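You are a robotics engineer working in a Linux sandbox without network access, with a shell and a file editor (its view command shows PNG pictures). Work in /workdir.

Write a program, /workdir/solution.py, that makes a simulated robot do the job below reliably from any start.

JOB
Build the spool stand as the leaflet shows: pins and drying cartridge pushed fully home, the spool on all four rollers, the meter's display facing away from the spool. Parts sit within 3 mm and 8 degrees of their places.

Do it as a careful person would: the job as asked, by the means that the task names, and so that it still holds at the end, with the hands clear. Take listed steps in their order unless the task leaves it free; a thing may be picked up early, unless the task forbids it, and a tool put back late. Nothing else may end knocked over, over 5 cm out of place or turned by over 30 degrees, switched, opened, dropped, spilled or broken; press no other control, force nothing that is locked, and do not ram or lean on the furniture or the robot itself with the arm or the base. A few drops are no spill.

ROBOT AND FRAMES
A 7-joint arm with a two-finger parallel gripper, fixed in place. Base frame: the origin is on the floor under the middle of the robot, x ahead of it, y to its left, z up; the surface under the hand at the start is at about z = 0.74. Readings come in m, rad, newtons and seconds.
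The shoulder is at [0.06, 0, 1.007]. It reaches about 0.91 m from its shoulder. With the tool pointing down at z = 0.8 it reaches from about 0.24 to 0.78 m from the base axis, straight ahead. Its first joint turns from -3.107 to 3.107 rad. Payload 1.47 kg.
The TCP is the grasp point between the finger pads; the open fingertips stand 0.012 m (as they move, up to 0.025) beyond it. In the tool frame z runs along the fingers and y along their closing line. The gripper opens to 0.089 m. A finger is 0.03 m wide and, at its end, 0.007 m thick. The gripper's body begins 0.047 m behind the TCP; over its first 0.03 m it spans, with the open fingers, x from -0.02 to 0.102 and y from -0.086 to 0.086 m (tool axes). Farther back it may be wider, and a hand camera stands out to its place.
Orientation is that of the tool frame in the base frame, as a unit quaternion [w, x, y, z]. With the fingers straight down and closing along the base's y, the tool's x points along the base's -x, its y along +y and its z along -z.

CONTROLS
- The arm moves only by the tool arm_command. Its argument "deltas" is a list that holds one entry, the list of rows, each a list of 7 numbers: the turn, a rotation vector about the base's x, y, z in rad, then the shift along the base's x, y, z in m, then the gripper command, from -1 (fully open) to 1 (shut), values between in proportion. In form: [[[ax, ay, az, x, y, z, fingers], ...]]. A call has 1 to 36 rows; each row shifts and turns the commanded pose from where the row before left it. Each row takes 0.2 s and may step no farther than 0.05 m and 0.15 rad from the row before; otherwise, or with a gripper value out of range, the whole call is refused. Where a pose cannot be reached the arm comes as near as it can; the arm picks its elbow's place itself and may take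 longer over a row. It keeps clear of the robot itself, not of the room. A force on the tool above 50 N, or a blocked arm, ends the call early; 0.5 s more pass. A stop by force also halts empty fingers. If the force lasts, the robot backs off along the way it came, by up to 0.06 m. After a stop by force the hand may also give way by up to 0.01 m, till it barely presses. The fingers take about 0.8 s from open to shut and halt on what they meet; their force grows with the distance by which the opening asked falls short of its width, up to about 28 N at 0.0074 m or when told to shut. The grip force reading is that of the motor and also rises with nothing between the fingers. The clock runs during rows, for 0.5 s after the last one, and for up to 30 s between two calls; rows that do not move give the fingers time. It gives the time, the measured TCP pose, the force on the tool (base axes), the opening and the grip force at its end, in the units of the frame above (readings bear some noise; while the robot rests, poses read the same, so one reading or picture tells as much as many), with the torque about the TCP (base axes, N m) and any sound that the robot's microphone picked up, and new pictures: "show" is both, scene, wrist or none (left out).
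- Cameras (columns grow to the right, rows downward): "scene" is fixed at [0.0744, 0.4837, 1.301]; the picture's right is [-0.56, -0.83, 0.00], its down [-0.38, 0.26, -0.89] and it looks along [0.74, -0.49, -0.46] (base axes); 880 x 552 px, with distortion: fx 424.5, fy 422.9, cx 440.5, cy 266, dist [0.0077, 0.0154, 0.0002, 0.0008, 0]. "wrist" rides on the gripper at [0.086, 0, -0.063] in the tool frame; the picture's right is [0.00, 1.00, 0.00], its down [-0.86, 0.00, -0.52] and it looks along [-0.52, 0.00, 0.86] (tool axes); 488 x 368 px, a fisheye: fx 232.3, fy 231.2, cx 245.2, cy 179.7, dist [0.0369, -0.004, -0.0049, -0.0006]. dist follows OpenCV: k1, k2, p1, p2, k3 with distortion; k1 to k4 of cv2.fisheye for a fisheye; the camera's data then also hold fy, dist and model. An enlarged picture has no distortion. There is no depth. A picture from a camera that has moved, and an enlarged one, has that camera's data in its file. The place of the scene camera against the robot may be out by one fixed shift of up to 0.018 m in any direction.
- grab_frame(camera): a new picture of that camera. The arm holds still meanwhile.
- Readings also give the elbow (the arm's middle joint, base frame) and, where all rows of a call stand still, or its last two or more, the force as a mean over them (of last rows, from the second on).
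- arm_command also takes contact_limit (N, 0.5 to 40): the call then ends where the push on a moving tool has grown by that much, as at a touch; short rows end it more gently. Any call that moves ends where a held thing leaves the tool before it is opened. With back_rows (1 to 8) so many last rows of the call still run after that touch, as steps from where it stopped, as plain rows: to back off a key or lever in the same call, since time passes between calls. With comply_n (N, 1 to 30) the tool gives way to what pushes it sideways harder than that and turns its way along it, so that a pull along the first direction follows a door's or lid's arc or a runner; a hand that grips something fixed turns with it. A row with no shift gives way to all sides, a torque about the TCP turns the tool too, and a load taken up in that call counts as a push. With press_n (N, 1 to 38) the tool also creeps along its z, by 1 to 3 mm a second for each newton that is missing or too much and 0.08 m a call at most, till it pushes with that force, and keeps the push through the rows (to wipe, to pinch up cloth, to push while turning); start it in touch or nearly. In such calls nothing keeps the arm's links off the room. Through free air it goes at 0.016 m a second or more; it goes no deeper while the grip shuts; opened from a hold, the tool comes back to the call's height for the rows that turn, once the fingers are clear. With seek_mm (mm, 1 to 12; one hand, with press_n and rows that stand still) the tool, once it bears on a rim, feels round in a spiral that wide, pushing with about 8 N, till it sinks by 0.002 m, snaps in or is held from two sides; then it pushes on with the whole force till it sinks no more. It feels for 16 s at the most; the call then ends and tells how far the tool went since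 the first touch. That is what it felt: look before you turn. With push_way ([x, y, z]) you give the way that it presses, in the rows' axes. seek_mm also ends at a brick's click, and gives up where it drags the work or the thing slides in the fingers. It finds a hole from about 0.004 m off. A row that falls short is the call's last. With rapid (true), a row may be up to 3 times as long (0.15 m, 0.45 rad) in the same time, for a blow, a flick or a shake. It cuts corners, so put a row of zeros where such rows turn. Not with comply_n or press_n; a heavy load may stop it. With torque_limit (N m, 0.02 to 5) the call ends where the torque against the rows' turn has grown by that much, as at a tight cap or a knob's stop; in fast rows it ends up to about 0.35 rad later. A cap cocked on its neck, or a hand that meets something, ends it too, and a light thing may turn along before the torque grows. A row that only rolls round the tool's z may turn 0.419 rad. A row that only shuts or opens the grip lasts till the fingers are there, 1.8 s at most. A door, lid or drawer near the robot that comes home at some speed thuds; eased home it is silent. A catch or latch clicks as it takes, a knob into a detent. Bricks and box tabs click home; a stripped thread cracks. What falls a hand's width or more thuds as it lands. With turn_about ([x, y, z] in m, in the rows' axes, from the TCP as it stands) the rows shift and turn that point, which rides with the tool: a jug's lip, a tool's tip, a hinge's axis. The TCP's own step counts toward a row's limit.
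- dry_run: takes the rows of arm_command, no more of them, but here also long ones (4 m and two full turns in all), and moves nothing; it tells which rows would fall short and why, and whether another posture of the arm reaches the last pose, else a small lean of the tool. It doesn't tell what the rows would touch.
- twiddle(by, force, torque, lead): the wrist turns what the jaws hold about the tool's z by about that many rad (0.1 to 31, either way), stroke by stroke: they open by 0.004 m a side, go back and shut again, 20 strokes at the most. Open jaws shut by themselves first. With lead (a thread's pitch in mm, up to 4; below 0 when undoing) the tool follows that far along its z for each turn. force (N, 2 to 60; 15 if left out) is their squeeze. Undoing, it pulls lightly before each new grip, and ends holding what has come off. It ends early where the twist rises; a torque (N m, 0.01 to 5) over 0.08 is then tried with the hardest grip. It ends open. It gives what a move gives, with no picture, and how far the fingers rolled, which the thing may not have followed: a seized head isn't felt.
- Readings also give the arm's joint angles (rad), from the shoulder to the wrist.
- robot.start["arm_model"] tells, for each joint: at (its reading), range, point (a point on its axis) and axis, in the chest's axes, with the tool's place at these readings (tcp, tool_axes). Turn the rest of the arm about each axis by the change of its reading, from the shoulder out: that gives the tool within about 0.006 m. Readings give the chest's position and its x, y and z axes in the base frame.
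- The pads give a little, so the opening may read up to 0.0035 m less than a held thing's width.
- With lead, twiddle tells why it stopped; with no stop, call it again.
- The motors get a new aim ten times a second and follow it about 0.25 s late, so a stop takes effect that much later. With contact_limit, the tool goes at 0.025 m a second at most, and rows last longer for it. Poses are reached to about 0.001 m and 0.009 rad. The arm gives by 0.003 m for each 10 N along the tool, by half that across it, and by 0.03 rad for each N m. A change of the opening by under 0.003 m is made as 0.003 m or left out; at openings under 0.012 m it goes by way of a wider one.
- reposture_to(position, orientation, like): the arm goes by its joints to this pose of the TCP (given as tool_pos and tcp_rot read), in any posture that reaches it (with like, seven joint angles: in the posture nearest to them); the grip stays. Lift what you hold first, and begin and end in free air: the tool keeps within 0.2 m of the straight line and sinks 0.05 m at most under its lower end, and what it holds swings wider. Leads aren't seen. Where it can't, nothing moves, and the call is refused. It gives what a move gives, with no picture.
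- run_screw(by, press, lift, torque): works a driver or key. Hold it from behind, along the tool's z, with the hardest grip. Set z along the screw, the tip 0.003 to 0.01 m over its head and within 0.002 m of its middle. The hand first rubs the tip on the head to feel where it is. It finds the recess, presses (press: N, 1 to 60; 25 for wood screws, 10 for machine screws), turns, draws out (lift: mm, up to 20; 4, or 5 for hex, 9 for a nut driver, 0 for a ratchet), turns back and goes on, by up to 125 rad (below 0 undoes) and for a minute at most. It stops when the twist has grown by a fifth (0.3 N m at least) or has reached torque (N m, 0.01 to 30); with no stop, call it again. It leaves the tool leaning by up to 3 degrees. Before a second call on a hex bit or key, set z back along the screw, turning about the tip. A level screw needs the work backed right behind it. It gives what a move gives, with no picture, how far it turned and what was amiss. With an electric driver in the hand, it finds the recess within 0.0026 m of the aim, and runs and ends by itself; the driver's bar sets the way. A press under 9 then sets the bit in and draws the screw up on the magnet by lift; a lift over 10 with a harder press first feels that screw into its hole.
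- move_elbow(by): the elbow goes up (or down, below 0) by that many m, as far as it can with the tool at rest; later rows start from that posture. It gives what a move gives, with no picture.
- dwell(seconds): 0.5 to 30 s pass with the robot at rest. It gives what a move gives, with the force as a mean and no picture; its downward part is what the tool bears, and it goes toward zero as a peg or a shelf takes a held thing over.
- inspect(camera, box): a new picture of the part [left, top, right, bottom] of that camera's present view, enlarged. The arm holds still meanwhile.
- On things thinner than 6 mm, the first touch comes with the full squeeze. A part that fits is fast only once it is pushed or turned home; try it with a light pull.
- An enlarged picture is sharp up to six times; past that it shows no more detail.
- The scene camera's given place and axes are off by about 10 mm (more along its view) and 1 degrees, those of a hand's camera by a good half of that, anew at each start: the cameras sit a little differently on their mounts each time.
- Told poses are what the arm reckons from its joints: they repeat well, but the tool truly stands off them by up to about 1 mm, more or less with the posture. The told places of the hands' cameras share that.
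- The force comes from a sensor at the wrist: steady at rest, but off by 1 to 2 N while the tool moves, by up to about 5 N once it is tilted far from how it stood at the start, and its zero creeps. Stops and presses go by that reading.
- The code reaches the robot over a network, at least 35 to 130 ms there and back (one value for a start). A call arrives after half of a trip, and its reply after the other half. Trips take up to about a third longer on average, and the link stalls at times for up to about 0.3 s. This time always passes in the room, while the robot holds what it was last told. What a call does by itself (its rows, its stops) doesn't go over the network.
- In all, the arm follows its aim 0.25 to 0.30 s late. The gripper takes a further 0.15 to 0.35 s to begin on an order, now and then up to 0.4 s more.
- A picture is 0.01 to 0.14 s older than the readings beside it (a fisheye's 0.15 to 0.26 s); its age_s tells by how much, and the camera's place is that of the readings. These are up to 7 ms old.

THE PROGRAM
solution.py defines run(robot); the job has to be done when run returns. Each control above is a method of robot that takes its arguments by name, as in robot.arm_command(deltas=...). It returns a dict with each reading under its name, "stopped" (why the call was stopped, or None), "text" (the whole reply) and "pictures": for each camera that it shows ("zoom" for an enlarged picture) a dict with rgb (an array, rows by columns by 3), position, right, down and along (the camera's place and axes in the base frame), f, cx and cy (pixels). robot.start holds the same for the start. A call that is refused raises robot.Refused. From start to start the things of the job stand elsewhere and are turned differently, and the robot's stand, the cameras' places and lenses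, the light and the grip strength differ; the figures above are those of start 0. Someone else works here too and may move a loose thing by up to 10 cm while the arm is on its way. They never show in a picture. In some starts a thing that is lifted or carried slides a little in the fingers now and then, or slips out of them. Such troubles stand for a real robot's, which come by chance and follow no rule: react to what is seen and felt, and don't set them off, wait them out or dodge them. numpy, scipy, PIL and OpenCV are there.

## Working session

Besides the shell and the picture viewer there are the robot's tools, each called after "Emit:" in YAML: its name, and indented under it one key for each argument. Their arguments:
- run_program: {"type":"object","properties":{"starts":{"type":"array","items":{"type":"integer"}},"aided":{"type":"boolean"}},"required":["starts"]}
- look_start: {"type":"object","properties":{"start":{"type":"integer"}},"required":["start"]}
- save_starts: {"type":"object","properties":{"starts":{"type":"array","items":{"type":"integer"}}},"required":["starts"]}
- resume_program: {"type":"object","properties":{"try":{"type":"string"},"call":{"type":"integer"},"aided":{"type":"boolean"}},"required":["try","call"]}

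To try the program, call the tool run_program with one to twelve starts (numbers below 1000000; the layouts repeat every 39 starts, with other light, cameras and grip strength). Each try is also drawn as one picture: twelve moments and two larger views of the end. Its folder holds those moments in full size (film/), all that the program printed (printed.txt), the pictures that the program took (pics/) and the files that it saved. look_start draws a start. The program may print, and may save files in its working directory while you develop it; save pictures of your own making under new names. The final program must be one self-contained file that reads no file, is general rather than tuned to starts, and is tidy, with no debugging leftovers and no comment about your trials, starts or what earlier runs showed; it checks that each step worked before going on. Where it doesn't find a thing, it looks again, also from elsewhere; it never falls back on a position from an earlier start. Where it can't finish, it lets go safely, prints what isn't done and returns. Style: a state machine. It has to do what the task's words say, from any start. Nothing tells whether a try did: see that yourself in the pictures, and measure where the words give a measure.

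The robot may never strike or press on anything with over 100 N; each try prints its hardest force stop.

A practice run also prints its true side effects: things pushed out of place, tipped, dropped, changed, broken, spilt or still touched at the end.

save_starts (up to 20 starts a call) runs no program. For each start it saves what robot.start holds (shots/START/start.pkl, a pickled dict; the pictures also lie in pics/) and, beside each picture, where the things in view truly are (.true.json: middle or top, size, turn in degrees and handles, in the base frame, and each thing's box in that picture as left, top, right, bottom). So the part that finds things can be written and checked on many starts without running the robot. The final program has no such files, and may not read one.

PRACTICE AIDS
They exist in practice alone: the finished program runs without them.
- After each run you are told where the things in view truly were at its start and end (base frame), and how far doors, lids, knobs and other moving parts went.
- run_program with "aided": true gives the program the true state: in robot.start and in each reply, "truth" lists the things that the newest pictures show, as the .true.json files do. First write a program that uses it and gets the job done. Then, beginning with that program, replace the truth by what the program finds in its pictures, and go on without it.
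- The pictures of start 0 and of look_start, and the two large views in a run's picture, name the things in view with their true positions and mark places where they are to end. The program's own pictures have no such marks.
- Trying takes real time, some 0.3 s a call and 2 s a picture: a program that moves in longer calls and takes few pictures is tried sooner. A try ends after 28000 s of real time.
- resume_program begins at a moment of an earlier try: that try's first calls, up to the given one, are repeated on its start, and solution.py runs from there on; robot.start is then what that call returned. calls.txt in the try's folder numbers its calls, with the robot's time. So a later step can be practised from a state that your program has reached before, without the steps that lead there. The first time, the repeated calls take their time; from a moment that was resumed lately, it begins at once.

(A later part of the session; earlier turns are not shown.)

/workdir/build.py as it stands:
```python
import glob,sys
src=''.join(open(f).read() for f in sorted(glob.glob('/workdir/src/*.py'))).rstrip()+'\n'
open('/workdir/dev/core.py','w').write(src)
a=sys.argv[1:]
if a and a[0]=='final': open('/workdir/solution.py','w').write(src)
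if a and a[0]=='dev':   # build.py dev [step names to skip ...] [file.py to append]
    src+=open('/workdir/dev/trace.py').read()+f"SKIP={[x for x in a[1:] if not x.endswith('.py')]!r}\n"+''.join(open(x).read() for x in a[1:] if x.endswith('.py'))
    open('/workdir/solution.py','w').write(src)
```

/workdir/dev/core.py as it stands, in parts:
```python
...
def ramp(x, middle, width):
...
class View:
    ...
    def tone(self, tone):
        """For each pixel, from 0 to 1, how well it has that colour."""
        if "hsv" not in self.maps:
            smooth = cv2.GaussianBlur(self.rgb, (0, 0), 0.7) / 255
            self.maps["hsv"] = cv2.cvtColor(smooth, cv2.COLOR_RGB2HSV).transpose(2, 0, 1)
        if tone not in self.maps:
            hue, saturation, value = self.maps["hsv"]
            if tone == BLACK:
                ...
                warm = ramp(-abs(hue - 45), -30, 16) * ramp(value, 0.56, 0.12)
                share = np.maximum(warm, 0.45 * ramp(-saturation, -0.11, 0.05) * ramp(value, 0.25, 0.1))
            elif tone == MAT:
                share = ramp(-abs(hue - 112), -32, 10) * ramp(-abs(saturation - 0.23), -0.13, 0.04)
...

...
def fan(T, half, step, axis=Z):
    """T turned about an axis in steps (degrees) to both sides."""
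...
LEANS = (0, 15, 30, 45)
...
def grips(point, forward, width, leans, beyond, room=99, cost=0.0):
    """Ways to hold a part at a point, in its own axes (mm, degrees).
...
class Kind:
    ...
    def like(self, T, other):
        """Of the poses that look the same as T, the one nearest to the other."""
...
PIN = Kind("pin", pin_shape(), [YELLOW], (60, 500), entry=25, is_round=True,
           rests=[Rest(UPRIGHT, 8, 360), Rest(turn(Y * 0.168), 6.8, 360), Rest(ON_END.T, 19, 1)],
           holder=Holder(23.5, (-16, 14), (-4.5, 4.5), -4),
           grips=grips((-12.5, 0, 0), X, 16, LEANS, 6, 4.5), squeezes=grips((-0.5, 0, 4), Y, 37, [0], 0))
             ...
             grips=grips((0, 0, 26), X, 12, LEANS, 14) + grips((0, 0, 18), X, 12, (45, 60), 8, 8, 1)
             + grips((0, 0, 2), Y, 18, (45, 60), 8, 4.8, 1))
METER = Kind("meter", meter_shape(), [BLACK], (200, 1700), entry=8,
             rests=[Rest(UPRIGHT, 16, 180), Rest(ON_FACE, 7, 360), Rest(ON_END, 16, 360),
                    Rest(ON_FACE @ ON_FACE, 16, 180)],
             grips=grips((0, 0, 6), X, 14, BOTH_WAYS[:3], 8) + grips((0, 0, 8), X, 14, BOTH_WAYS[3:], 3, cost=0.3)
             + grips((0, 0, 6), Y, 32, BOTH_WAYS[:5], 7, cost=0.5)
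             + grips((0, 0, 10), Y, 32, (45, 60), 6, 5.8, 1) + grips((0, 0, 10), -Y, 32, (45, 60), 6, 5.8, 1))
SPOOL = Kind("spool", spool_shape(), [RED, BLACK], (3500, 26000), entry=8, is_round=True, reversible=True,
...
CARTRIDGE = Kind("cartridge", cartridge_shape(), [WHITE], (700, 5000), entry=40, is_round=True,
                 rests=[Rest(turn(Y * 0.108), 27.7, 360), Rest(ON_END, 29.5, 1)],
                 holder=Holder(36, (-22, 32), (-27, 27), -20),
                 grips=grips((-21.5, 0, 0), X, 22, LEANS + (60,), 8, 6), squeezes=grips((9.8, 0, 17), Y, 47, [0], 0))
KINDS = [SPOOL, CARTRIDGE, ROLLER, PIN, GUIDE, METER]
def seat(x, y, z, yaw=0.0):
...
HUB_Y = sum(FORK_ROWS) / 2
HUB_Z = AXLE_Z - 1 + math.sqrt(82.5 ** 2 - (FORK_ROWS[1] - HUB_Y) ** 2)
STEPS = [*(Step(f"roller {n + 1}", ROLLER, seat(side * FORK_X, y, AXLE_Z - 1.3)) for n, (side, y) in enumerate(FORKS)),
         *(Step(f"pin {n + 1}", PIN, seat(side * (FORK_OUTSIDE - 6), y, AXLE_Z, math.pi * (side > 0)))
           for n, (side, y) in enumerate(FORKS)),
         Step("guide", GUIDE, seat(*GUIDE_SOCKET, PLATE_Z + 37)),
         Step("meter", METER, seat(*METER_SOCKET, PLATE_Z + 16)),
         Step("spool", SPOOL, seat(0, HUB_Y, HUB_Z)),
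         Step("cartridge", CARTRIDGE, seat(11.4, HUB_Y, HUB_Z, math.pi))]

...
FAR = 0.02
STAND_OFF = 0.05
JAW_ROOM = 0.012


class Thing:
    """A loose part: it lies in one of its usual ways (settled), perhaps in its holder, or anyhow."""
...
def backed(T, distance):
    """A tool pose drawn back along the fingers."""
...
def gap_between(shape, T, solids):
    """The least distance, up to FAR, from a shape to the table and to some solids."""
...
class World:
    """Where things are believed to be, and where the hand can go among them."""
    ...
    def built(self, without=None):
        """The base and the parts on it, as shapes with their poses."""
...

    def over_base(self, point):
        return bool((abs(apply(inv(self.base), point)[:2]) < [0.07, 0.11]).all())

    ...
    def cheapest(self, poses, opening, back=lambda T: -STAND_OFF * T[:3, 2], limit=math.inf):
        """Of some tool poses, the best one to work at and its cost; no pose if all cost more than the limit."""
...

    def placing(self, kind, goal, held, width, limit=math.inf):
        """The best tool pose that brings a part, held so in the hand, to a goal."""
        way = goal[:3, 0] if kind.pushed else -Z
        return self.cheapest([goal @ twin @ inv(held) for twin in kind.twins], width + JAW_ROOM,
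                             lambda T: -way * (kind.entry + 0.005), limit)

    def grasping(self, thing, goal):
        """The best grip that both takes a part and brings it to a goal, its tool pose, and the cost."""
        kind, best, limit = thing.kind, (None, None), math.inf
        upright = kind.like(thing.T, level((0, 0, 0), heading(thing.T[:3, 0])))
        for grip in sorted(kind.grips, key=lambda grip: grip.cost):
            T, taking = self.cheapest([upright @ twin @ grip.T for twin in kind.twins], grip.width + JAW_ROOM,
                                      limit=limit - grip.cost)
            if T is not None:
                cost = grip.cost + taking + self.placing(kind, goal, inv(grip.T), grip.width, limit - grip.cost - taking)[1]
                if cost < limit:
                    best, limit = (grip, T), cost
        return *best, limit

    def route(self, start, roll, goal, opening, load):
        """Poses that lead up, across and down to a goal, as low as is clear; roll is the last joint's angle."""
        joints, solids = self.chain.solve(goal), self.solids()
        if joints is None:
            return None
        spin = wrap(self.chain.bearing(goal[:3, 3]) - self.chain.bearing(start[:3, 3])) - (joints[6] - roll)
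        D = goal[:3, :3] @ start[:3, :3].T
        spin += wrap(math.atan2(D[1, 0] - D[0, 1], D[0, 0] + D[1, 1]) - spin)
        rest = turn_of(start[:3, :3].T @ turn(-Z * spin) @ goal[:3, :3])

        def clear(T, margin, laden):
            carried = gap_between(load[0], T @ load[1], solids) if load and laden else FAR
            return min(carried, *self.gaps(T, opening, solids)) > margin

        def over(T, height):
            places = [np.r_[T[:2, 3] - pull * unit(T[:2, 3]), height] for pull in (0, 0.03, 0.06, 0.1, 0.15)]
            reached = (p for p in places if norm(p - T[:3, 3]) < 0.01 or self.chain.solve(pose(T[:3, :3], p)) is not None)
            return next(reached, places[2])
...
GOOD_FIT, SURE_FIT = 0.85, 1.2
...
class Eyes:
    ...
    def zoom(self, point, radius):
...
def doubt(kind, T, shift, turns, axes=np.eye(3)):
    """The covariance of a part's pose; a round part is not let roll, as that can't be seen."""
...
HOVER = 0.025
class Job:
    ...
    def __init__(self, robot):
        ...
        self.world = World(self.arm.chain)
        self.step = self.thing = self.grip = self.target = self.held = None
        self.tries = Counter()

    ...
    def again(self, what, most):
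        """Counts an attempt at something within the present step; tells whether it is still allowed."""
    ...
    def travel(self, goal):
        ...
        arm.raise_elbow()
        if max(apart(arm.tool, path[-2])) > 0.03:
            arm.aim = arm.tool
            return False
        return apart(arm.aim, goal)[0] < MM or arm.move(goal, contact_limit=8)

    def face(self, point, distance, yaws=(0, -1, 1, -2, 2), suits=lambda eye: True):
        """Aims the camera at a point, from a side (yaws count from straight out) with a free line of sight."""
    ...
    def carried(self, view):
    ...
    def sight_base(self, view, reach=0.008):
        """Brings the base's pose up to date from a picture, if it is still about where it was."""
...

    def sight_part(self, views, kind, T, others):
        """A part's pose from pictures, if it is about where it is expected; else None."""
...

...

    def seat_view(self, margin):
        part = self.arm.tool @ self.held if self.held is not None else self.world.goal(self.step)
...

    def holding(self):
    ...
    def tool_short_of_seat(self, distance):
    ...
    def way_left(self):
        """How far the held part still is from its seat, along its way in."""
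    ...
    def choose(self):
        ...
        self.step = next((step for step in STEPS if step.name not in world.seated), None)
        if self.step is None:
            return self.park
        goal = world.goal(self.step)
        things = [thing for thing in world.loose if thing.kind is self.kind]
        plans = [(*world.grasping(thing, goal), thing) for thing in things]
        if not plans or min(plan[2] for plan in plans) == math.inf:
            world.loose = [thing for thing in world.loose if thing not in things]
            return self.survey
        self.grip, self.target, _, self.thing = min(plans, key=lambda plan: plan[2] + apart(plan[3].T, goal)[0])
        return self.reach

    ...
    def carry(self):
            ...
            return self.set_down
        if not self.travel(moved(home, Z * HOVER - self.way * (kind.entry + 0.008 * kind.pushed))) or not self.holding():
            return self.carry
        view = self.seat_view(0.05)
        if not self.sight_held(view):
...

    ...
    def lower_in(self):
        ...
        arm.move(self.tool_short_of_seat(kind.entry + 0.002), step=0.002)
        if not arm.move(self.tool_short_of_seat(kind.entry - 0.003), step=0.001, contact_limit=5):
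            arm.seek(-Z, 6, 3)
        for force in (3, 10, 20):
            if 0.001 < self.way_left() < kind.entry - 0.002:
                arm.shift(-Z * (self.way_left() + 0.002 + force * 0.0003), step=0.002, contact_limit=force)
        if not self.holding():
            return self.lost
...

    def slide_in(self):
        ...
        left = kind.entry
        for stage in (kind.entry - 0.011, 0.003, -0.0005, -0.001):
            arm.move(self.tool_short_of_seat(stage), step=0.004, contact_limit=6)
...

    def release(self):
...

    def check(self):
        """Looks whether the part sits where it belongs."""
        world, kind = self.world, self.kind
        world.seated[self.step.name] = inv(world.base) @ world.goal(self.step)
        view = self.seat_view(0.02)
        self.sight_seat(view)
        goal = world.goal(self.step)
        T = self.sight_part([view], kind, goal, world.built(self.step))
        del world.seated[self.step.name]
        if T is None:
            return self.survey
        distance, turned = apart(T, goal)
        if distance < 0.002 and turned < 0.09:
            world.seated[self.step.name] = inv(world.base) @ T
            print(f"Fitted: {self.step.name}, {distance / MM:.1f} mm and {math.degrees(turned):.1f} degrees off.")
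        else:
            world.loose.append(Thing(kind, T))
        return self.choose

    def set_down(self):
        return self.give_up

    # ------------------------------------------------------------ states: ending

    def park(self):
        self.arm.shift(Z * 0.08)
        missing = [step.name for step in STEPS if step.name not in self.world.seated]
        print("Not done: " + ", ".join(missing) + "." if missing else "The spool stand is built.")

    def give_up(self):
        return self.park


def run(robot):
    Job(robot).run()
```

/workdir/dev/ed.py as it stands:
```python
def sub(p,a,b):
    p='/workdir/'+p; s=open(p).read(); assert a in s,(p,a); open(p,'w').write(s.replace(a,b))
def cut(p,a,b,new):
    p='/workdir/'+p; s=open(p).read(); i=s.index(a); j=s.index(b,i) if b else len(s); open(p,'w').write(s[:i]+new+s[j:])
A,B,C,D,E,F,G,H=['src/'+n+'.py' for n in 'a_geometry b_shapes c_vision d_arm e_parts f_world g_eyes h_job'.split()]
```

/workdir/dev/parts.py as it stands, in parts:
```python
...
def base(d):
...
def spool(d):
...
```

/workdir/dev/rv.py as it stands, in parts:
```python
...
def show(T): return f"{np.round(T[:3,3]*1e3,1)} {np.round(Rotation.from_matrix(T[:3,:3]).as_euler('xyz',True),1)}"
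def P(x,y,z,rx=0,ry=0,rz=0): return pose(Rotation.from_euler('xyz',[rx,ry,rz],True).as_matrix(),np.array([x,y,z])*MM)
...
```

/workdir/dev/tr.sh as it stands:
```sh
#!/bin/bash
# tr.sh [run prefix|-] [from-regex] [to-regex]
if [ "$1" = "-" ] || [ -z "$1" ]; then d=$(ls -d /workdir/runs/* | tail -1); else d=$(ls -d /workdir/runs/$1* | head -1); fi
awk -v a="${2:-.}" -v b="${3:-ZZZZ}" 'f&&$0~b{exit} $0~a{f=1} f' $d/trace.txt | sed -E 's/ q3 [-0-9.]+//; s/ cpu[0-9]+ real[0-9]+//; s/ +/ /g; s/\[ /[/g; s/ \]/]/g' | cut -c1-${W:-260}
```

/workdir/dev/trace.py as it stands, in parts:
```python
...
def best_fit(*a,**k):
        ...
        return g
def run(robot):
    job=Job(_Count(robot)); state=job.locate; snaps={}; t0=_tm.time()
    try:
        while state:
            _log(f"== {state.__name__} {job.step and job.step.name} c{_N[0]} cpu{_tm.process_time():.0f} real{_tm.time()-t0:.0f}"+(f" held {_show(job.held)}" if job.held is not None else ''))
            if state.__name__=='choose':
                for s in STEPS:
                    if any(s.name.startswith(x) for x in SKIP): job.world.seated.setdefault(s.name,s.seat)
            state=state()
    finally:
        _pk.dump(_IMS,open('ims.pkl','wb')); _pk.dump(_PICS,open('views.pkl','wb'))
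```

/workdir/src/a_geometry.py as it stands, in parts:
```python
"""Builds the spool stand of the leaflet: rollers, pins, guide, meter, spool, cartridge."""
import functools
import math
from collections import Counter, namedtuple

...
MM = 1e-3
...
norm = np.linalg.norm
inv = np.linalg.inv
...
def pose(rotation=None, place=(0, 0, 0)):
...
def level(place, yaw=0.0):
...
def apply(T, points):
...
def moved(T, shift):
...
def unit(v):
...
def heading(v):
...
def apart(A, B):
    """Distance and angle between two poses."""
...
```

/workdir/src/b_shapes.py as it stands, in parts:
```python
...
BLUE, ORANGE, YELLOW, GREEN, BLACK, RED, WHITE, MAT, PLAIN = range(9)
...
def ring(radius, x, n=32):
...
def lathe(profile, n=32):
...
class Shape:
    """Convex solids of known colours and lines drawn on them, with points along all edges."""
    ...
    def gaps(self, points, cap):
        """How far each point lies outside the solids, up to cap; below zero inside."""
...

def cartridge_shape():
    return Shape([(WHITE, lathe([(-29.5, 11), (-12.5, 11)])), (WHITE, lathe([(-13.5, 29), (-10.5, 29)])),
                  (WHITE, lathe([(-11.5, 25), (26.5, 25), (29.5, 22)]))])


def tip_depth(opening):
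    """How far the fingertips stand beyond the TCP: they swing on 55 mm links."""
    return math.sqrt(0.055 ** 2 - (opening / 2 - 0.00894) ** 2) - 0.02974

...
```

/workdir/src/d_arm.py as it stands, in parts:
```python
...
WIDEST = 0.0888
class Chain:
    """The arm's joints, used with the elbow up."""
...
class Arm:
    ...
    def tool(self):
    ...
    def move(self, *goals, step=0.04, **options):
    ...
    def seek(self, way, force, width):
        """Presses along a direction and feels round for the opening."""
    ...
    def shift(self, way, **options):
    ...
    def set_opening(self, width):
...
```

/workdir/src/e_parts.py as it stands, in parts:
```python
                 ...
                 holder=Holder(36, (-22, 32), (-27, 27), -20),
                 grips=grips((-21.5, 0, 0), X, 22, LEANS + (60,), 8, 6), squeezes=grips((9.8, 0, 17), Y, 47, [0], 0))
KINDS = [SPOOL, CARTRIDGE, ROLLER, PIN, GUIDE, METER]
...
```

View /workdir/dev/a.png

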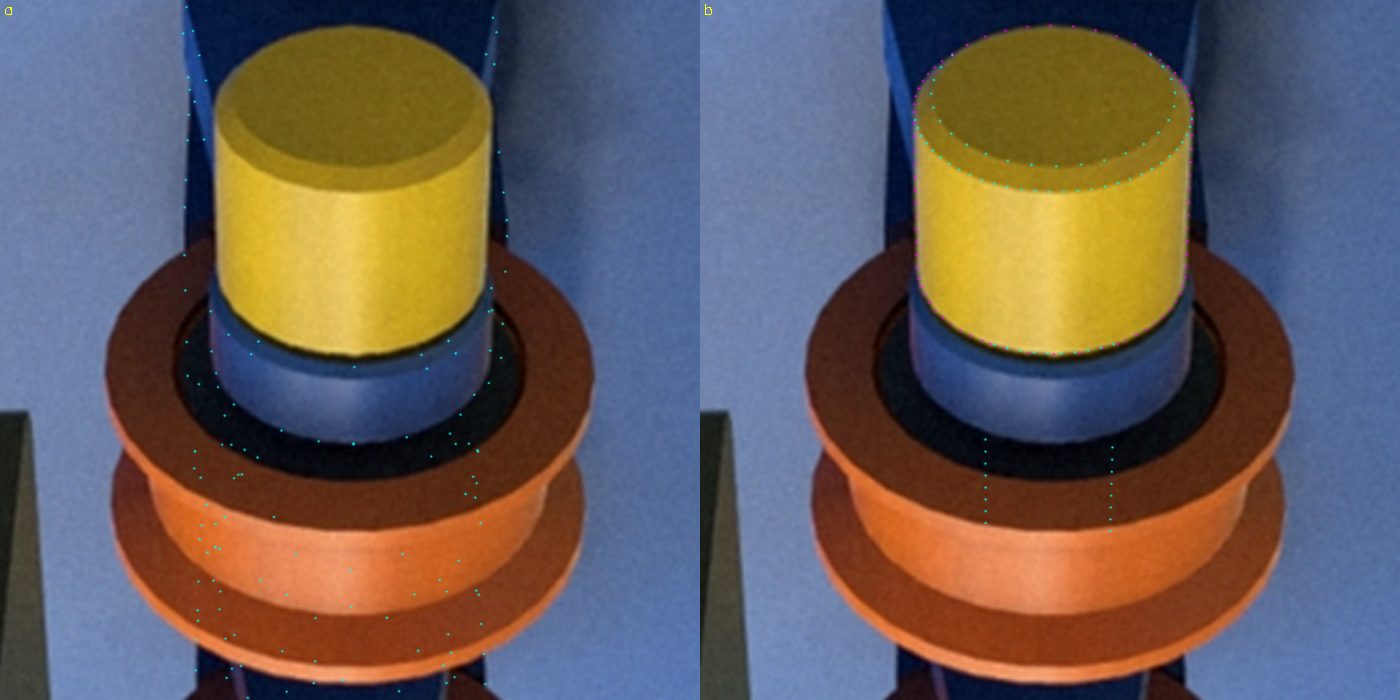

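```bash
cd /workdir; cat > /tmp/e.py <<'E'
from ed import *
cut(B,'def cartridge_shape','def tip_depth','''def cartridge_shape():
    solids = [lathe([(-29.4, 11), (-28.4, 12), (-12.5, 12)]), lathe([(-13.5, 29), (-10.5, 29)]),
              lathe([(-11.5, 25), (26.5, 25), (29.5, 22)])]
    return Shape([(WHITE, s) for s in solids], [(ring(12.2, -13.5), -X)])


''')
sub(C,'''                share = np.maximum(warm, 0.45 * ramp(-saturation, -0.11, 0.05) * ramp(value, 0.25, 0.1))
''','''                shaded = np.maximum(ramp(-saturation, -0.11, 0.05),
                                    ramp(-saturation, -0.22, 0.05) * ramp(-abs(hue - 55), -32, 10))
                share = np.maximum(warm, 0.45 * shaded * ramp(value, 0.2, 0.1))
''')
sub(E,'grips((-21.5, 0, 0), X, 22, LEANS + (60,), 8, 6)','grips((-21.5, 0, 0), X, 24, LEANS + (60,), 12, 6.5)')
sub(E,'seat(11.4, HUB_Y, HUB_Z, math.pi)','seat(11.4, HUB_Y, HUB_Z - 0.6, math.pi)')
sub(E,'''             + grips((0, 0, 10), Y, 32, (45, 60), 6, 5.8, 1) + grips((0, 0, 10), -Y, 32, (45, 60), 6, 5.8, 1))''',
'''             + [grip for side in (-Y, Y) for grip in grips((0, 0, 10), side, 32, (45, 60, 85), 5, 5.8, 1)])''')
sub(E,'grips((0, 0, 2), Y, 18, (45, 60), 8, 4.8, 1)','grips((0, 0, 2), Y, 18, (45, 60, 85), 4.5, 4.8, 1)')

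cut(F,'    def placing','    def route','''    def placing(self, kind, goal, held, width, limit=math.inf):
        """The best tool pose that brings a part, held so in the hand, to a goal."""
        way = goal[:3, 0] if kind.pushed else -Z
        return self.cheapest([goal @ twin @ inv(held) for twin in kind.twins], width + JAW_ROOM,
                             lambda T: -way * (kind.entry + 0.005), limit)

    def grasping(self, thing, goal):
        """The best grip that takes a part, its tool pose, and the cost, which is high if it can't go on to a goal."""
        kind, best, limit = thing.kind, (None, None), math.inf
        upright = kind.like(thing.T, level((0, 0, 0), heading(thing.T[:3, 0])))
        for grip in sorted(kind.grips, key=lambda grip: grip.cost):
            T, cost = self.cheapest([upright @ twin @ grip.T for twin in kind.twins], grip.width + JAW_ROOM,
                                    limit=limit - grip.cost)
            if T is not None:
                cost += grip.cost
                cost += min(REGRASP, self.placing(kind, goal, inv(grip.T), grip.width, limit - cost)[1])
                if cost < limit:
                    best, limit = (grip, T), cost
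        return *best, limit

    def layings(self, kind, held, width):
        """Ways to lay a held part on bare table: the part as it would lie, and the tool's pose."""
        handy = unit(self.base[:3, 3] * [1, 1, 0]) * 0.45
        spots = [spot for spot in self.bare_spots if norm(spot[:2]) > 0.33
                 and all(norm((spot - thing.T[:3, 3])[:2]) > 0.05 + thing.kind.shape.radius for thing in self.loose)]
        for spot in sorted(spots, key=lambda spot: norm((spot - handy)[:2]))[:24:4]:
            for rest in kind.rests:
                for yaw in np.radians(np.arange(0, 360, 45)):
                    goals = [level(spot + Z * rest.height * MM, yaw) @ pose(rest.rotation) @ level((0, 0, 0), flip)
                             for flip in ((0, math.pi) if kind is METER else (0,))]
                    T = self.cheapest([goal @ twin @ inv(held) for goal in goals for twin in kind.twins],
                                      width + JAW_ROOM)[0]
                    if T is not None and gap_between(kind.shape, moved(T @ held, Z * FAR), self.solids()) > 0.01:
                        yield Thing(kind, T @ held, True), T

''')
sub(F,'JAW_ROOM = 0.012\n','JAW_ROOM = 0.012\nREGRASP = 20\n')
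sub(F,'''    def over_base(self, point):''','''    def partly_in(self, step, T):
        """Whether a part at T has entered the seat of a step."""
        goal = self.goal(step)
        way, offset = goal[:3, 0] if step.kind.pushed else -Z, (goal - T)[:3, 3]
        return norm(np.cross(offset, way)) < 0.003 and offset @ way < step.kind.entry - 0.003

    def over_base(self, point):''')

sub(H,'''        while state:
            state = state()
''','''        while state:
            state = self.perform(state)

    def perform(self, state):
        try:
            return state()
        except self.arm.robot.Refused as refusal:
            print(f"The robot refused a call: {refusal}")
            self.arm.aim = self.arm.tool
            if not self.again("refusal", 3):
                return self.report
            return self.locate if self.world.table is None else self.survey
''')
sub(H,'''        if max(apart(arm.tool, path[-2])) > 0.03:
            arm.aim = arm.tool
            return False
        return apart(arm.aim, goal)[0] < MM or arm.move(goal, contact_limit=8)
''','''        distance, turned = apart(arm.tool, path[-2])
        if distance > 0.0018 or turned > 0.03:
            arm.aim = arm.tool
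        return max(distance, turned) < 0.04 and (max(apart(arm.aim, goal)) < MM or arm.move(goal, contact_limit=8))
''')
cut(H,'    def sight_part','    def seat_view','''    def sight_fitted(self, view, step):
        """The pose of a step's part from a picture, if it is in its seat or on the way in; else None."""
        kind, goal = step.kind, self.world.goal(step)
        way = goal[:3, 0] if kind.pushed else -Z
        guesses = [moved(goal, -way * short) for short in np.arange(0, kind.entry, 0.006)]
        slack = [4, 0.25, 0.25] if kind is PIN else [3, 1, 1] if kind is CARTRIDGE else 2
        fit = best_fit([view], kind.shape, guesses, doubt(kind, goal, slack, 1.5, goal[:3, :3]), 0.004,
                       self.world.built(step) + self.carried(view), keep=2)
        return kind.like(fit.T, goal) if fit.score > GOOD_FIT else None

    def sight_held(self, view):
        """Brings the held part's pose in the hand up to date from a picture; it may have slid between the pads."""
        kind, T, axes = self.kind, view.tool @ self.held, view.tool[:3, :3]
        others = self.world.built()
        fit = best_fit([view], kind.shape, [T], doubt(kind, T, [0.7, 0.3, 1.2], [0.7, 1, 0.7], axes), 0.002, others)
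        loose = doubt(kind, T, [6, 0.5, 6], [1.5, 8, 1.5], axes)
        for half, step, reach in ((4, 2, 0.004), (48, 6, 0.02)):
            if fit.sharp < 0.8:
                slid = best_fit([view], kind.shape, fan(T, half, step, axes[:, 1]), loose, reach, others, keep=4)
                fit = slid if slid.score > fit.score + 0.08 else fit
        if fit.score > GOOD_FIT:
            self.held = inv(view.tool) @ kind.like(fit.T, T)
        return fit.score > GOOD_FIT

    def sight_seat(self, view):
        """Brings up to date what the present part is fitted to: the base, or for the cartridge the spool."""
        if self.kind is not CARTRIDGE:
            return self.sight_base(view)
        T = self.sight_fitted(view, STEPS[-2])
        if T is not None:
            self.world.seated["spool"] = inv(self.world.base) @ T
        return T is not None

''')
sub(H,'''        things = [thing for thing in world.loose if thing.kind is self.kind]
''','''        things = [thing for thing in world.loose if thing.kind is self.kind]
        entered = [thing for thing in things if world.partly_in(self.step, thing.T)]
        if entered and self.kind.pushed:
            world.loose.remove(entered[0])
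            return self.check
''')
sub(H,'''        if not self.travel(moved(home, Z * HOVER - self.way * (kind.entry + 0.008 * kind.pushed))) or not self.holding():
            return self.carry
''','''        arrived = self.travel(moved(home, Z * HOVER - self.way * (kind.entry + 0.008 * kind.pushed)))
        if not self.holding():
            return self.lost
        if not arrived:
            return self.survey
''')
sub(H,'''        if not arm.move(self.tool_short_of_seat(kind.entry - 0.003), step=0.001, contact_limit=5):
            arm.seek(-Z, 6, 3)
        for force in (3, 10, 20):
            if 0.001 < self.way_left() < kind.entry - 0.002:
                arm.shift(-Z * (self.way_left() + 0.002 + force * 0.0003), step=0.002, contact_limit=force)
''','''        for _ in range(2):
            if self.way_left() > 0.0015:
                arm.move(self.tool_short_of_seat(-0.002), step=0.0015, contact_limit=4)
        if self.way_left() > kind.entry - 0.003 and self.holding():
            arm.seek(-Z, 6, 3)
        for force in (4, 12):
            if 0.0015 < self.way_left() < kind.entry - 0.003:
                arm.shift(-Z * (self.way_left() + 0.002 + force * 0.0003), step=0.002, contact_limit=force)
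''')
sub(H,'(kind.entry - 0.011, 0.003, -0.0005, -0.001)','(kind.entry - 0.011, 0.004, -0.001, -0.001)')
cut(H,'    def check(self)','def run(robot)','''    def check(self):
        """Looks, from more sides if need be, whether the part sits where it belongs."""
        world, kind, step = self.world, self.kind, self.step
        T = None
        for yaws in (None, (0, -1, 1), (-2, 2)):
            if T is None and (yaws is None or self.face(world.goal(step)[:3, 3], 0.2 + kind.shape.radius, yaws)):
                world.seated[step.name] = inv(world.base) @ world.goal(step)
                view = self.seat_view(0.02)
                if self.sight_seat(view):
                    T = self.sight_fitted(view, step)
                del world.seated[step.name]
        if T is None or not self.again("check", 8):
            return self.survey
        goal = world.goal(step)
        distance, turned = apart(T, goal)
        self.short = (goal - T)[:3, 3] @ self.way
        if kind.pushed and self.short > 0.0006 and world.partly_in(step, T) and self.again("press", 2):
            return self.press_home
        if distance < 0.0022 and turned < 0.1:
            world.seated[step.name] = inv(world.base) @ T
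            print(f"Fitted: {step.name}, {distance / MM:.1f} mm and {math.degrees(turned):.1f} degrees off.")
        else:
            world.loose.append(Thing(kind, T))
        return self.choose

    def press_home(self):
        """Squeezes the part and what takes it between the fingers, so that nothing else is pushed along."""
        arm, kind, way = self.arm, self.kind, self.way
        width, short, goal = kind.squeezes[0].width, self.short, self.world.goal(self.step)
        opening = min(WIDEST, width + short + 0.007)
        T = self.world.cheapest([moved(goal @ grip.T, -way * short / 2) for grip in kind.squeezes], opening)[0]
        arm.set_opening(opening)
        if T is not None and self.travel(backed(T, STAND_OFF)):
            if arm.move(T, step=0.005, contact_limit=4):
                for left in np.arange(short - 0.002, 0, -0.003):
                    arm.move(moved(T, way * (short - left) / 2))
                    arm.set_opening(width + left + 0.002)
                arm.move(moved(T, way * short / 2))
                arm.set_opening(0)
                arm.set_opening(arm.opening + 0.007)
            arm.move(backed(arm.aim, STAND_OFF), step=0.015)
        return self.check

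    def set_down(self):
        """Lays the part on the table so that it can be taken anew."""
        world, goal = self.world, self.world.goal(self.step)
        ways = world.layings(self.kind, self.held, self.grip.width)
        T = next((T for thing, T in itertools.islice(ways, 30) if world.grasping(thing, goal)[2] < REGRASP), None)
        return self.survey if T is not None and self.again("set down", 3) and self.lay(T) else self.give_up

    def lay(self, T):
        """Lowers the held part at a tool pose until it touches, and lets go."""
        arm = self.arm
        if not self.travel(moved(T, Z * 0.02)) and self.holding():
            return False
        if self.holding():
            arm.shift(-Z * 0.035, step=0.002, contact_limit=3)
        self.release()
        return True

    # ------------------------------------------------------------ states: ending

    def review(self):
        """Looks at the finished stand from several sides, and takes up again any step that no view confirms."""
        world, doubted = self.world, list(STEPS)
        middle = apply(world.base, [0, 0, 0.06])
        for yaw in (0, -1, 1, -2, 2, -2.6, 2.6):
            if doubted and self.face(middle, 0.3, [yaw]) and self.sight_base(view := self.eyes.zoom(middle, 0.15)):
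                poses = [(step, self.sight_fitted(view, step)) for step in doubted]
                doubted = [step for step, T in poses if T is None or apart(T, world.goal(step))[0] > 0.003]
        for step in doubted:
            del world.seated[step.name]
        return self.choose if doubted else self.park

    def give_up(self):
        """Lays down what the hand still holds."""
        if self.held is not None:
            ways = itertools.islice(self.world.layings(self.kind, self.held, self.grip.width), 4)
            if not any(self.lay(T) for _, T in ways):
                self.lay(moved(self.arm.aim, -Z * 0.02))
        return self.park

    def park(self):
        """Takes the hand up and away."""
        self.arm.shift(Z * np.clip(1.0 - self.arm.aim[2, 3], 0, 0.15))
        return self.report

    def report(self):
        missing = [step.name for step in STEPS if step.name not in self.world.seated]
        print("Not done: " + ", ".join(missing) + "." if missing else "The spool stand is built.")


''')
sub(H,'''        if self.step is None:
            return self.park
''','''        if self.step is None:
            return self.review if self.again("review", 2) else self.park
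''')
sub(H,'self.step = self.thing = self.grip = self.target = self.held = None','self.step = self.thing = self.grip = self.target = self.held = self.short = None')
sub(A,'import functools\n','import functools\nimport itertools\n')
sub('dev/trace.py','            state=state()\n','            state=job.perform(state)\n')
E
PYTHONPATH=dev python3 /tmp/e.py && python3 build.py dev && cat > /tmp/v.py <<'E'
import sys,time; sys.path.insert(0,'/workdir/dev')
from rv import *
import pickle
st=pickle.load(open('/workdir/shots/0/start.pkl','rb'))
w=World(Chain(st)); w.base=P(466,-80,740,0,0,-96)
for s in STEPS:
    if s.kind.pushed:
        g=w.goal(s)
        for short in (0.001,0.008):
            op=s.kind.squeezes[0].width+short+.007
            T,c=w.cheapest([moved(g@k.T,-g[:3,0]*short/2) for k in s.kind.squeezes],op)
            print(s.name,short,None if T is None else show(T),c, w.gaps(moved(g@s.kind.squeezes[0].T,-g[:3,0]*short/2),op,w.solids()))
    w.seated[s.name]=s.seat
del w.seated['cartridge']
th=Thing(CARTRIDGE,P(504.7,-227.8,775.7,0,0,73.5),True,True); w.loose=[th]
g,T,c=w.grasping(th,w.goal(STEPS[-1])); print(show(g.T),c)
E
python3 /tmp/v.py
```

```text
pin 1 0.001 [454.  -50.6 811.9] [180.   0.  -6.] 9.808604795628387e-10 (np.float64(0.002730709022710571), 0.02)
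pin 1 0.008 [454.4 -47.1 811.9] [180.   0.  -6.] 1.3728105710721982e-10 (np.float64(0.00350000000000001), 0.02)
pin 2 0.001 [ 448.2 -106.3  811.9] [180.   0.  -6.] 2.5670027398100647e-06 (np.float64(0.002720428211964148), 0.02)
pin 2 0.008 [ 447.8 -109.8  811.9] [180.   0.  -6.] 3.15387724048568e-06 (np.float64(0.003499999999999979), 0.02)
pin 3 0.001 [533.6 -58.9 811.9] [180.   0.  -6.] 4.69934676822121e-10 (np.float64(0.0025999999999999843), 0.02)
pin 3 0.008 [533.9 -55.5 811.9] [180.   0.  -6.] 6.56807556583528e-11 (np.float64(0.00344824556429843), 0.02)
pin 4 0.001 [ 527.7 -114.6  811.9] [180.   0.  -6.] 1.2450460313075026e-06 (np.float64(0.002600000000000005), 0.02)
pin 4 0.008 [ 527.4 -118.1  811.9] [180.   0.  -6.] 1.5314973180450127e-06 (np.float64(0.00344824556429843), 0.02)
cartridge 0.001 None inf (np.float64(0.003599999999999999), np.float64(0.002234615003428357))
cartridge 0.008 None inf (np.float64(0.0036000000000000025), np.float64(0.0015524132605735166))
[-37.    0.    9.5] [180.  15. 180.] 0.6967223032731328
```

```bash
cd /workdir; sed -i 's/grips((9.8, 0, 17), Y, 47/grips((9.8, 0, 19.5), Y, 47/' src/e_parts.py && python3 build.py dev && python3 /tmp/v.py | tail -3
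```

```text
cartridge 0.001 None inf (np.float64(0.0036000000000000025), np.float64(0.0028409650034283453))
cartridge 0.008 None inf (np.float64(0.003600000000000006), np.float64(0.0023031382605735035))
[-37.    0.    9.5] [180.  15. 180.] 0.6967223032731328
```

Emit:
run_program:
  starts: [2,5]

```text
start 2: the program ran to its end; ended at 574 s after 257 calls; force stops 0; side effects: ss roller left1 on the floor; picture: runs/022_start2/film.png
truly, at the start (base frame, m): roller stand base middle [0.32, 0.486, 0.766], turned -44.0 degrees; orange roller middle [0.075, 0.47, 0.764], turned 43.0 degrees; yellow axle pin middle [0.028, 0.52, 0.764], turned 133.0 degrees; orange roller middle [0.116, 0.508, 0.764], turned 43.0 degrees; yellow axle pin middle [0.069, 0.559, 0.764], turned 133.0 degrees; orange roller middle [0.371, 0.234, 0.764], turned 43.0 degrees; yellow axle pin middle [0.418, 0.184, 0.764], turned 133.0 degrees; orange roller middle [0.412, 0.273, 0.764], turned 43.0 degrees; yellow axle pin middle [0.459, 0.222, 0.764], turned 133.0 degrees; small red spool middle [0.244, 0.655, 0.828], turned -47.0 degrees; white drying cartridge middle [0.554, 0.372, 0.776], turned 137.0 degrees; green filament guide middle [0.656, 0.286, 0.782], turned -78.0 degrees; damp meter middle [0.253, 0.28, 0.756], turned 33.0 degrees; roller holder middle [0.419, 0.224, 0.751], turned -47.0 degrees; roller holder middle [0.069, 0.518, 0.751], turned -47.0 degrees; cartridge rest middle [0.55, 0.375, 0.748], turned -43.0 degrees
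truly, at the end (base frame, m): roller stand base middle [0.321, 0.486, 0.766], turned -44.0 degrees; orange roller middle [0.296, 0.49, 0.783], turned -134.0 degrees; yellow axle pin middle [0.028, 0.52, 0.764], turned 129.0 degrees; yellow axle pin middle [0.069, 0.559, 0.764], turned 128.0 degrees; orange roller middle [0.352, 0.547, 0.783], turned 45.0 degrees; yellow axle pin middle [0.418, 0.184, 0.764], turned 149.0 degrees; orange roller middle [0.325, 0.461, 0.783], turned 46.0 degrees; yellow axle pin middle [0.459, 0.222, 0.764], turned 140.0 degrees; small red spool middle [0.244, 0.655, 0.828], turned -47.0 degrees; white drying cartridge middle [0.554, 0.372, 0.776], turned 137.0 degrees; green filament guide middle [0.656, 0.286, 0.782], turned -78.0 degrees; damp meter middle [0.253, 0.28, 0.756], turned 33.0 degrees; roller holder middle [0.419, 0.224, 0.751], turned -47.0 degrees; roller holder middle [0.069, 0.518, 0.751], turned -47.0 degrees; cartridge rest middle [0.55, 0.375, 0.748], turned -43.0 degrees; spool chock middle [0.244, 0.655, 0.756], turned -45.0 degrees
The roller slipped out of the fingers.
Fitted: roller 1, 0.2 mm and 0.2 degrees off.
Fitted: roller 2, 0.5 mm and 0.2 degrees off.
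Fitted: roller 3, 0.4 mm and 0.4 degrees off.
Not done: roller 4, pin 1, pin 2, pin 3, pin 4, guide, meter, spool, cartridge.

start 5: the program ran to its end; ended at 579 s after 292 calls; force stops 0; side effects: none; picture: runs/022_start5/film.png
truly, at the start (base frame, m): roller stand base middle [0.471, 0.445, 0.766], turned 47.0 degrees; orange roller middle [0.304, 0.328, 0.764], turned 71.0 degrees; yellow axle pin middle [0.239, 0.351, 0.764], turned 160.0 degrees; orange roller middle [0.323, 0.38, 0.764], turned 71.0 degrees; yellow axle pin middle [0.258, 0.404, 0.764], turned 160.0 degrees; orange roller middle [0.446, 0.194, 0.764], turned 21.0 degrees; yellow axle pin middle [0.472, 0.13, 0.764], turned 112.0 degrees; orange roller middle [0.498, 0.215, 0.764], turned 21.0 degrees; yellow axle pin middle [0.524, 0.151, 0.764], turned 112.0 degrees; small red spool middle [0.325, 0.577, 0.828], turned -21.0 degrees; white drying cartridge middle [0.645, 0.316, 0.776], turned 170.0 degrees; green filament guide middle [0.59, 0.017, 0.782], turned -58.0 degrees; damp meter middle [0.709, 0.16, 0.756], turned 35.0 degrees; roller holder middle [0.487, 0.167, 0.751], turned -68.0 degrees; guide holder middle [0.565, 0.002, 0.746], turned -58.0 degrees; roller holder middle [0.276, 0.367, 0.751], turned -20.0 degrees
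truly, at the end (base frame, m): roller stand base middle [0.471, 0.445, 0.766], turned 47.0 degrees; orange roller middle [0.496, 0.449, 0.783], turned -46.0 degrees; yellow axle pin middle [0.501, 0.454, 0.784], turned 137.0 degrees; orange roller middle [0.468, 0.42, 0.783], turned -43.0 degrees; yellow axle pin middle [0.464, 0.415, 0.784], turned 138.0 degrees; orange roller middle [0.438, 0.505, 0.783], turned 137.0 degrees; yellow axle pin middle [0.586, 0.371, 0.747], turned 91.0 degrees; orange roller middle [0.41, 0.475, 0.783], turned -43.0 degrees; yellow axle pin middle [0.405, 0.47, 0.784], turned -40.0 degrees; small red spool middle [0.325, 0.577, 0.828], turned -21.0 degrees; white drying cartridge middle [0.645, 0.316, 0.776], turned 95.0 degrees; green filament guide middle [0.59, 0.017, 0.782], turned -58.0 degrees; damp meter middle [0.709, 0.16, 0.756], turned 35.0 degrees; leaflet middle [0.649, 0.575, 0.873], turned -42.0 degrees; cartridge rest middle [0.641, 0.317, 0.748], turned -10.0 degrees; roller holder middle [0.487, 0.167, 0.751], turned -69.0 degrees
Fitted: roller 1, 0.6 mm and 0.0 degrees off.
Fitted: roller 2, 0.4 mm and 0.2 degrees off.
Fitted: roller 3, 0.7 mm and 0.3 degrees off.
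Fitted: roller 4, 0.7 mm and 0.3 degrees off.
Fitted: pin 1, 0.2 mm and 0.3 degrees off.
The pin slipped out of the fingers.
Fitted: pin 2, 0.1 mm and 0.2 degrees off.
Fitted: pin 3, 0.1 mm and 0.2 degrees off.
The pin slipped out of the fingers.
Not done: pin 4, guide, meter, spool, cartridge.
```

```bash
cd /workdir; ls runs | tail -3; for r in 022_start2 022_start5; do echo $r; grep -n -B9 -A1 "left the tool" runs/$r/trace.txt | sed -E 's/ q3 [-0-9.]+//; s/ cpu[0-9]+ real[0-9]+//; s/ +/ /g' | cut -c1-200; done
```

```text
021_start0
022_start2
022_start5
022_start2
74- c55 t134 1 [240.9 303.8 881.3] e [-0.2 -0.5 0.8] 3 F [-0.2, 0.4, 0.1] w42.2 q7 -0.9 
75- c56 t136 9 [116.2 508.7 880.7] e [-0.1 0.2 0.2] 2 F [0.6, 0.1, 0.1] w42.2 q7 -0.9 
76- c57 t139 3 [116.1 508.2 830.6] e [-0.2 -0.3 0.1] 5 F [0.7, 0.2, 0.1] w42.2 q7 -0.9 
77- #27 refit roller [116.4 508.4 763.3] [ 0. 0. 133.2] d [ 0. -0.1 -0.3 -0.1 -0.1 -71.7] m1.20 s0.92 c1.00 seen0.91 = 1.42
78-== grasp roller 1 c58
79- c59 t142 5 [116.1 508.2 780.7] e [-0.3 -0.2 0.5] 3 F [0.4, 0.2, -0.3] w42.2 q7 -0.9 
80- c60 t143 1 [116.2 508.2 780.8] e [-0.2 -0.2 0.6] 3 F [0.3, 0.3, -0.2] w29.6 q7 -0.9 
81- c61 t145 6 [116.3 508.5 821. ] e [-0.1 0.1 0.8] 0 F [0.4, 0.5, -0.5] w29.6 q7 -0.9 
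82-== carry roller 1 c61 held [ 0. 0. 16.9] [-180. -0. -0.]
83: c62 t150 25 [254.9 494. 849. ] e [-0.5 -0. 0.4] 7 F [-0.1, 0.1, -0.5] w0.0 q7 1.1 STOP stopped in row 19: the held thing left the tool; the commanded pose is now the measured one
84-== lost roller 1 c62 held [ 0. 0. 16.9] [-180. -0. -0.]
022_start5
232- c146 t279 1 [449.1 397.5 853.2] e [-0. -0.4 -0.1] 8 F [-0.2, 0.1, 0.0] w28.3 q7 -0.2 
233- c147 t282 11 [218. 358. 853.3] e [ 0.5 -0.6 -0. ] 8 F [-0.2, -0.4, 0.1] w28.3 q7 1.5 
234- c148 t284 2 [217.8 358.3 833. ] e [ 0.3 -0.3 0.2] 8 F [-0.4, 0.0, 0.1] w28.3 q7 1.5 
235- #82 refit pin [239.8 351.3 763.7] [ -0. 0. -19.4] d [-0.3 0.8 0.1 0. 0. 74.6] m1.34 s0.96 c1.00 seen0.98 = 1.46
236-== grasp pin 2 c149
237- c150 t287 6 [217.2 358.7 782.9] e [ 0.1 -0.6 -0. ] 9 F [-0.1, -0.3, 0.2] w28.3 q7 1.5 
238- c151 t288 1 [217.2 358.7 782.9] e [ 0.1 -0.6 -0. ] 9 F [-0.1, -0.2, 0.4] w16.1 q7 1.5 
239- c152 t290 6 [217.5 359.2 823. ] e [ 0.4 -0.1 0.1] 9 F [-0.4, -0.4, -0.3] w16.1 q7 1.5 
240-== carry pin 2 c152 held [24. -0. 19.3] [180. 0. 0.]
241: c153 t293 20 [333.5 406.6 851.2] e [-0. -0.6 -0.6] 6 F [-0.5, -0.4, 0.0] w0.0 q7 1.8 STOP stopped in row 8: the held thing left the tool; the commanded pose is now the measured one
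242-== lost pin 2 c153 held [24. -0. 19.3] [180. 0. 0.]
--
356-== survey pin 4 c233 held [24. 0. 19.3] [180. 0. 0.]
357- c234 t442 21 [ -43. 497.8 1093.5] e [-0.2 0. -0.3] 7 F [0.1, -0.2, -0.1] w16.1 q7 0.1 
358- c236 t445 9 [ 178.2 466. 1093.5] e [ 0.2 -0.8 -0.3] 6 F [-0.2, -0.5, 0.2] w16.1 q7 0.2 
359- c238 t448 9 [ 364.1 342.3 1093.5] e [ 0.7 -0.6 -0.3] 4 F [-0.3, -0.1, 0.0] w16.1 q7 0.2 
360- c240 t450 9 [ 476.8 149.6 1093.5] e [ 0.5 -1.1 -0.3] 5 F [-0.2, 0.1, 0.1] w15.6 q7 0.2 
361- c242 t453 9 [ 494.6 -72.3 1093.9] e [ 0.1 -0.8 0.1] 4 F [-0.2, 0.0, -0.1] w15.6 q7 0.2 
362- #125 find_base base [470.4 440.7 740.3] [ 0. 0. 47.1] d [ -8.5 27.3 0.3 -0.2 0.3 -16.1] m1.37 s0.73 c0.89 seen0.76 = 1.17
363- leaflet [590. 510. 740.] [ 0. 0. -44.]
364-== carry pin 4 c243 held [24. 0. 19.3] [180. 0. 0.]
365: c244 t464 41 [ 398. 347.5 1094.3] e [-0.1 0.4 0.5] 5 F [0.2, -0.3, -0.1] w0.0 q7 -2.4 STOP heard: thud stopped in row 34: the held thing left the tool; the commanded pose is now the measured one
366-== lost pin 4 c244 held [24. 0. 19.3] [180. 0. 0.]
```

View /workdir/runs/022_start2/film.png

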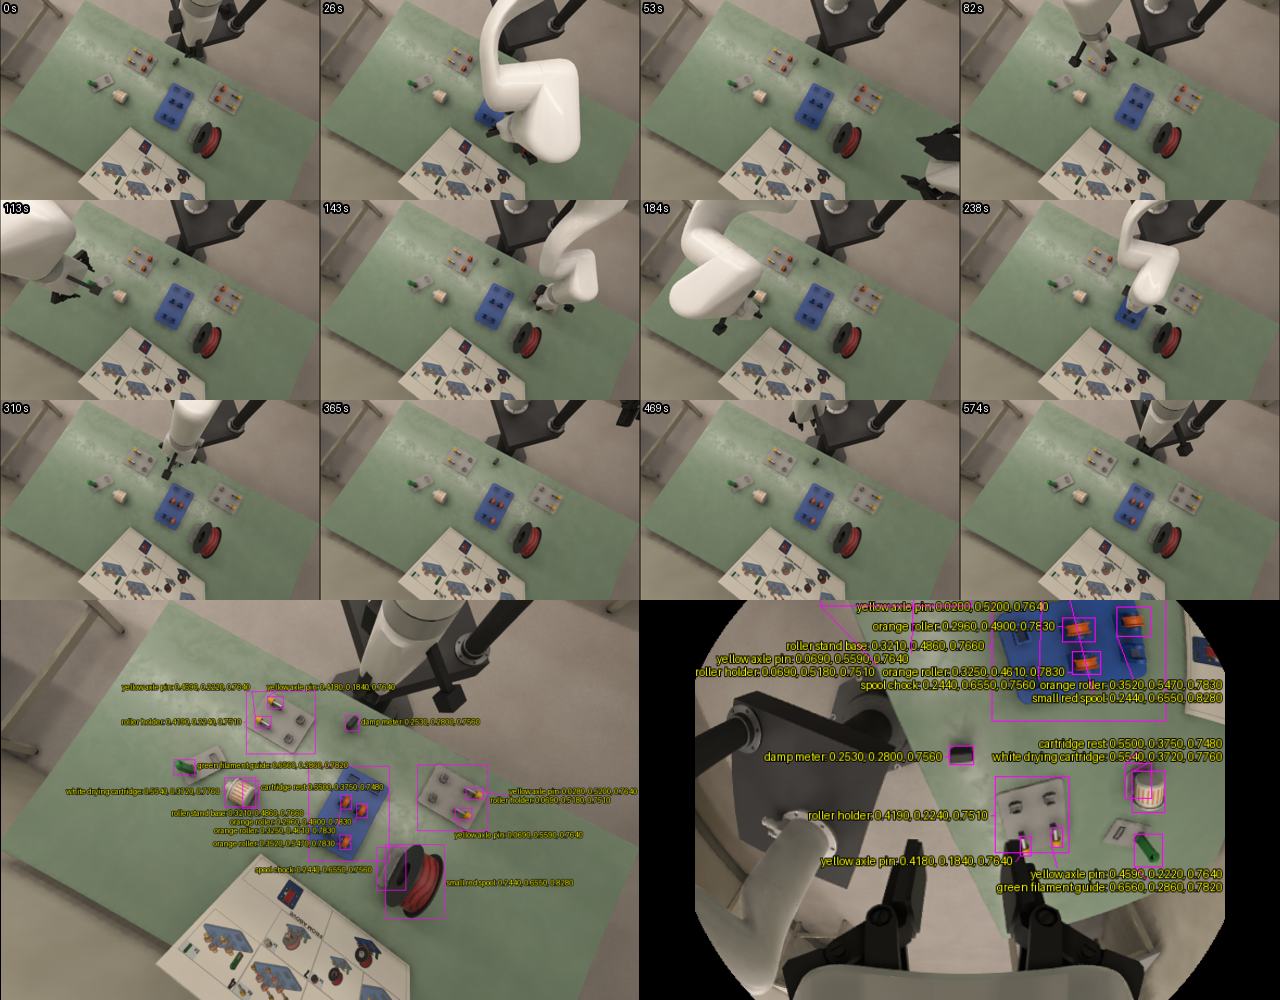

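```bash
cd /workdir; W=190 dev/tr.sh 022_start5 "== grasp pin 4" | grep -v "^ c[0-9]* t[0-9]* [0-9]* \[[^]]* 1[01][0-9][0-9]" | head -70
```

```text
== grasp pin 4 c214
 c215 t404 6 [480.3 106.6 783.5] e [-0.3 -0.3 0.7] 6 F [0.1, 0.1, -0.1] w28.3 q7 -1.8 
 c216 t405 1 [480.4 106.6 783.6] e [-0.2 -0.3 0.8] 4 F [0.2, 0.0, 0.1] w16.1 q7 -1.8 
 c217 t407 6 [480.4 106.7 823.2] e [-0.2 -0.2 0.4] 4 F [0.0, -0.4, -0.2] w16.1 q7 -1.7 
== carry pin 4 c217 held [24. 0. 19.3] [180. 0. 0.]
== survey pin 4 c217 held [24. 0. 19.3] [180. 0. 0.]
 #117 find_base base [471.7 443. 740.3] [-0. 0. 46.4] d [-8.5 20.8 0.3 -0.2 -0.2 77.1] m0.80 s0.63 c0.79 seen1.00 = 1.03
 leaflet [590. 510. 740.] [0. 0. -44.]
== carry pin 4 c225 held [24. 0. 19.3] [180. 0. 0.]
== survey pin 4 c225 held [24. 0. 19.3] [180. 0. 0.]
 #121 find_base base [471.3 443.1 740.1] [0. -0. 47.1] d [-8.5 20.9 0.1 0. -0. -16.5] m1.22 s0.64 c0.80 seen1.00 = 1.04
 leaflet [580. 520. 740.] [0. 0. -44.]
== carry pin 4 c233 held [24. 0. 19.3] [180. 0. 0.]
== survey pin 4 c233 held [24. 0. 19.3] [180. 0. 0.]
 #125 find_base base [470.4 440.7 740.3] [0. 0. 47.1] d [-8.5 27.3 0.3 -0.2 0.3 -16.1] m1.37 s0.73 c0.89 seen0.76 = 1.17
 leaflet [590. 510. 740.] [0. 0. -44.]
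== carry pin 4 c243 held [24. 0. 19.3] [180. 0. 0.]
== lost pin 4 c244 held [24. 0. 19.3] [180. 0. 0.]
== survey pin 4 c246
 #131 find_base base [470.9 439.9 740.1] [-0. 0. 47.] d [-8.2 27.5 0.1 -0.4 0.2 -16.9] m1.32 s0.73 c0.89 seen0.79 = 1.17
 leaflet [590. 510. 740.] [0. 0. -44.]
 c260 t501 6 [569.9 419.5 922.2] e [0.4 -0.2 -0.3] 4 F [0.0, -0.6, -0.1] w28.1 q7 -0.9 
 #137 identify pin [587.1 370.3 746.8] [-0.3 9.6 -2.] d [-0. -0.5 0. -5.8 0. -34.2] m1.54 s0.94 c0.93 seen1.00 = 1.40
 settled True stored False others [(np.float64(1.18), 8), (np.float64(1.17), 8), (np.float64(0.97), 7), (np.float64(0.89), 23)]
== choose pin 4 c261
== survey pin 4 c261
 #138 find_base base [471.5 440.8 740.3] [-0. 0. 46.1] d [-8.3 27.4 0.3 -0.5 -0.3 71.6] m1.03 s0.75 c0.89 seen0.78 = 1.19
 leaflet [590. 510. 740.] [0. 0. -44.]
 c275 t538 6 [570.1 420.9 922.2] e [-0.4 0.6 -0.3] 6 F [-0.1, -0.4, 0.3] w28.1 q7 -0.9 
 #144 identify pin [586.6 370.7 746.8] [-0.3 9.6 -2.] d [-0.3 -0.3 -0. -5.8 0. -34.3] m1.58 s0.96 c0.97 seen1.00 = 1.44
 settled True stored False others [(np.float64(1.19), 8), (np.float64(1.19), 8), (np.float64(0.99), 7), (np.float64(0.97), 23)]
== choose pin 4 c276
== survey pin 4 c276
 #145 find_base base [470.9 440.1 740.2] [-0. 0. 47.] d [-8.7 27.2 0.2 -0.3 0.2 -17.7] m1.28 s0.73 c0.89 seen0.78 = 1.17
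 leaflet [590. 510. 740.] [0. 0. -44.]
 c290 t575 6 [570.8 420. 922.9] e [0.8 -0.4 0.4] 3 F [0.2, -0.5, 0.3] w28.1 q7 -0.9 
 #151 identify pin [587.1 370.4 746.8] [0.3 9.6 -2.] d [-0.1 -0.1 0. 5.8 0. 34.1] m1.51 s0.95 c0.96 seen1.00 = 1.43
 settled True stored False others [(np.float64(1.2), 8), (np.float64(1.2), 8), (np.float64(1.01), 7), (np.float64(0.95), 23)]
== choose pin 4 c291
== survey pin 4 c291
== give_up pin 4 c291
== park pin 4 c291
== report pin 4 c292
```

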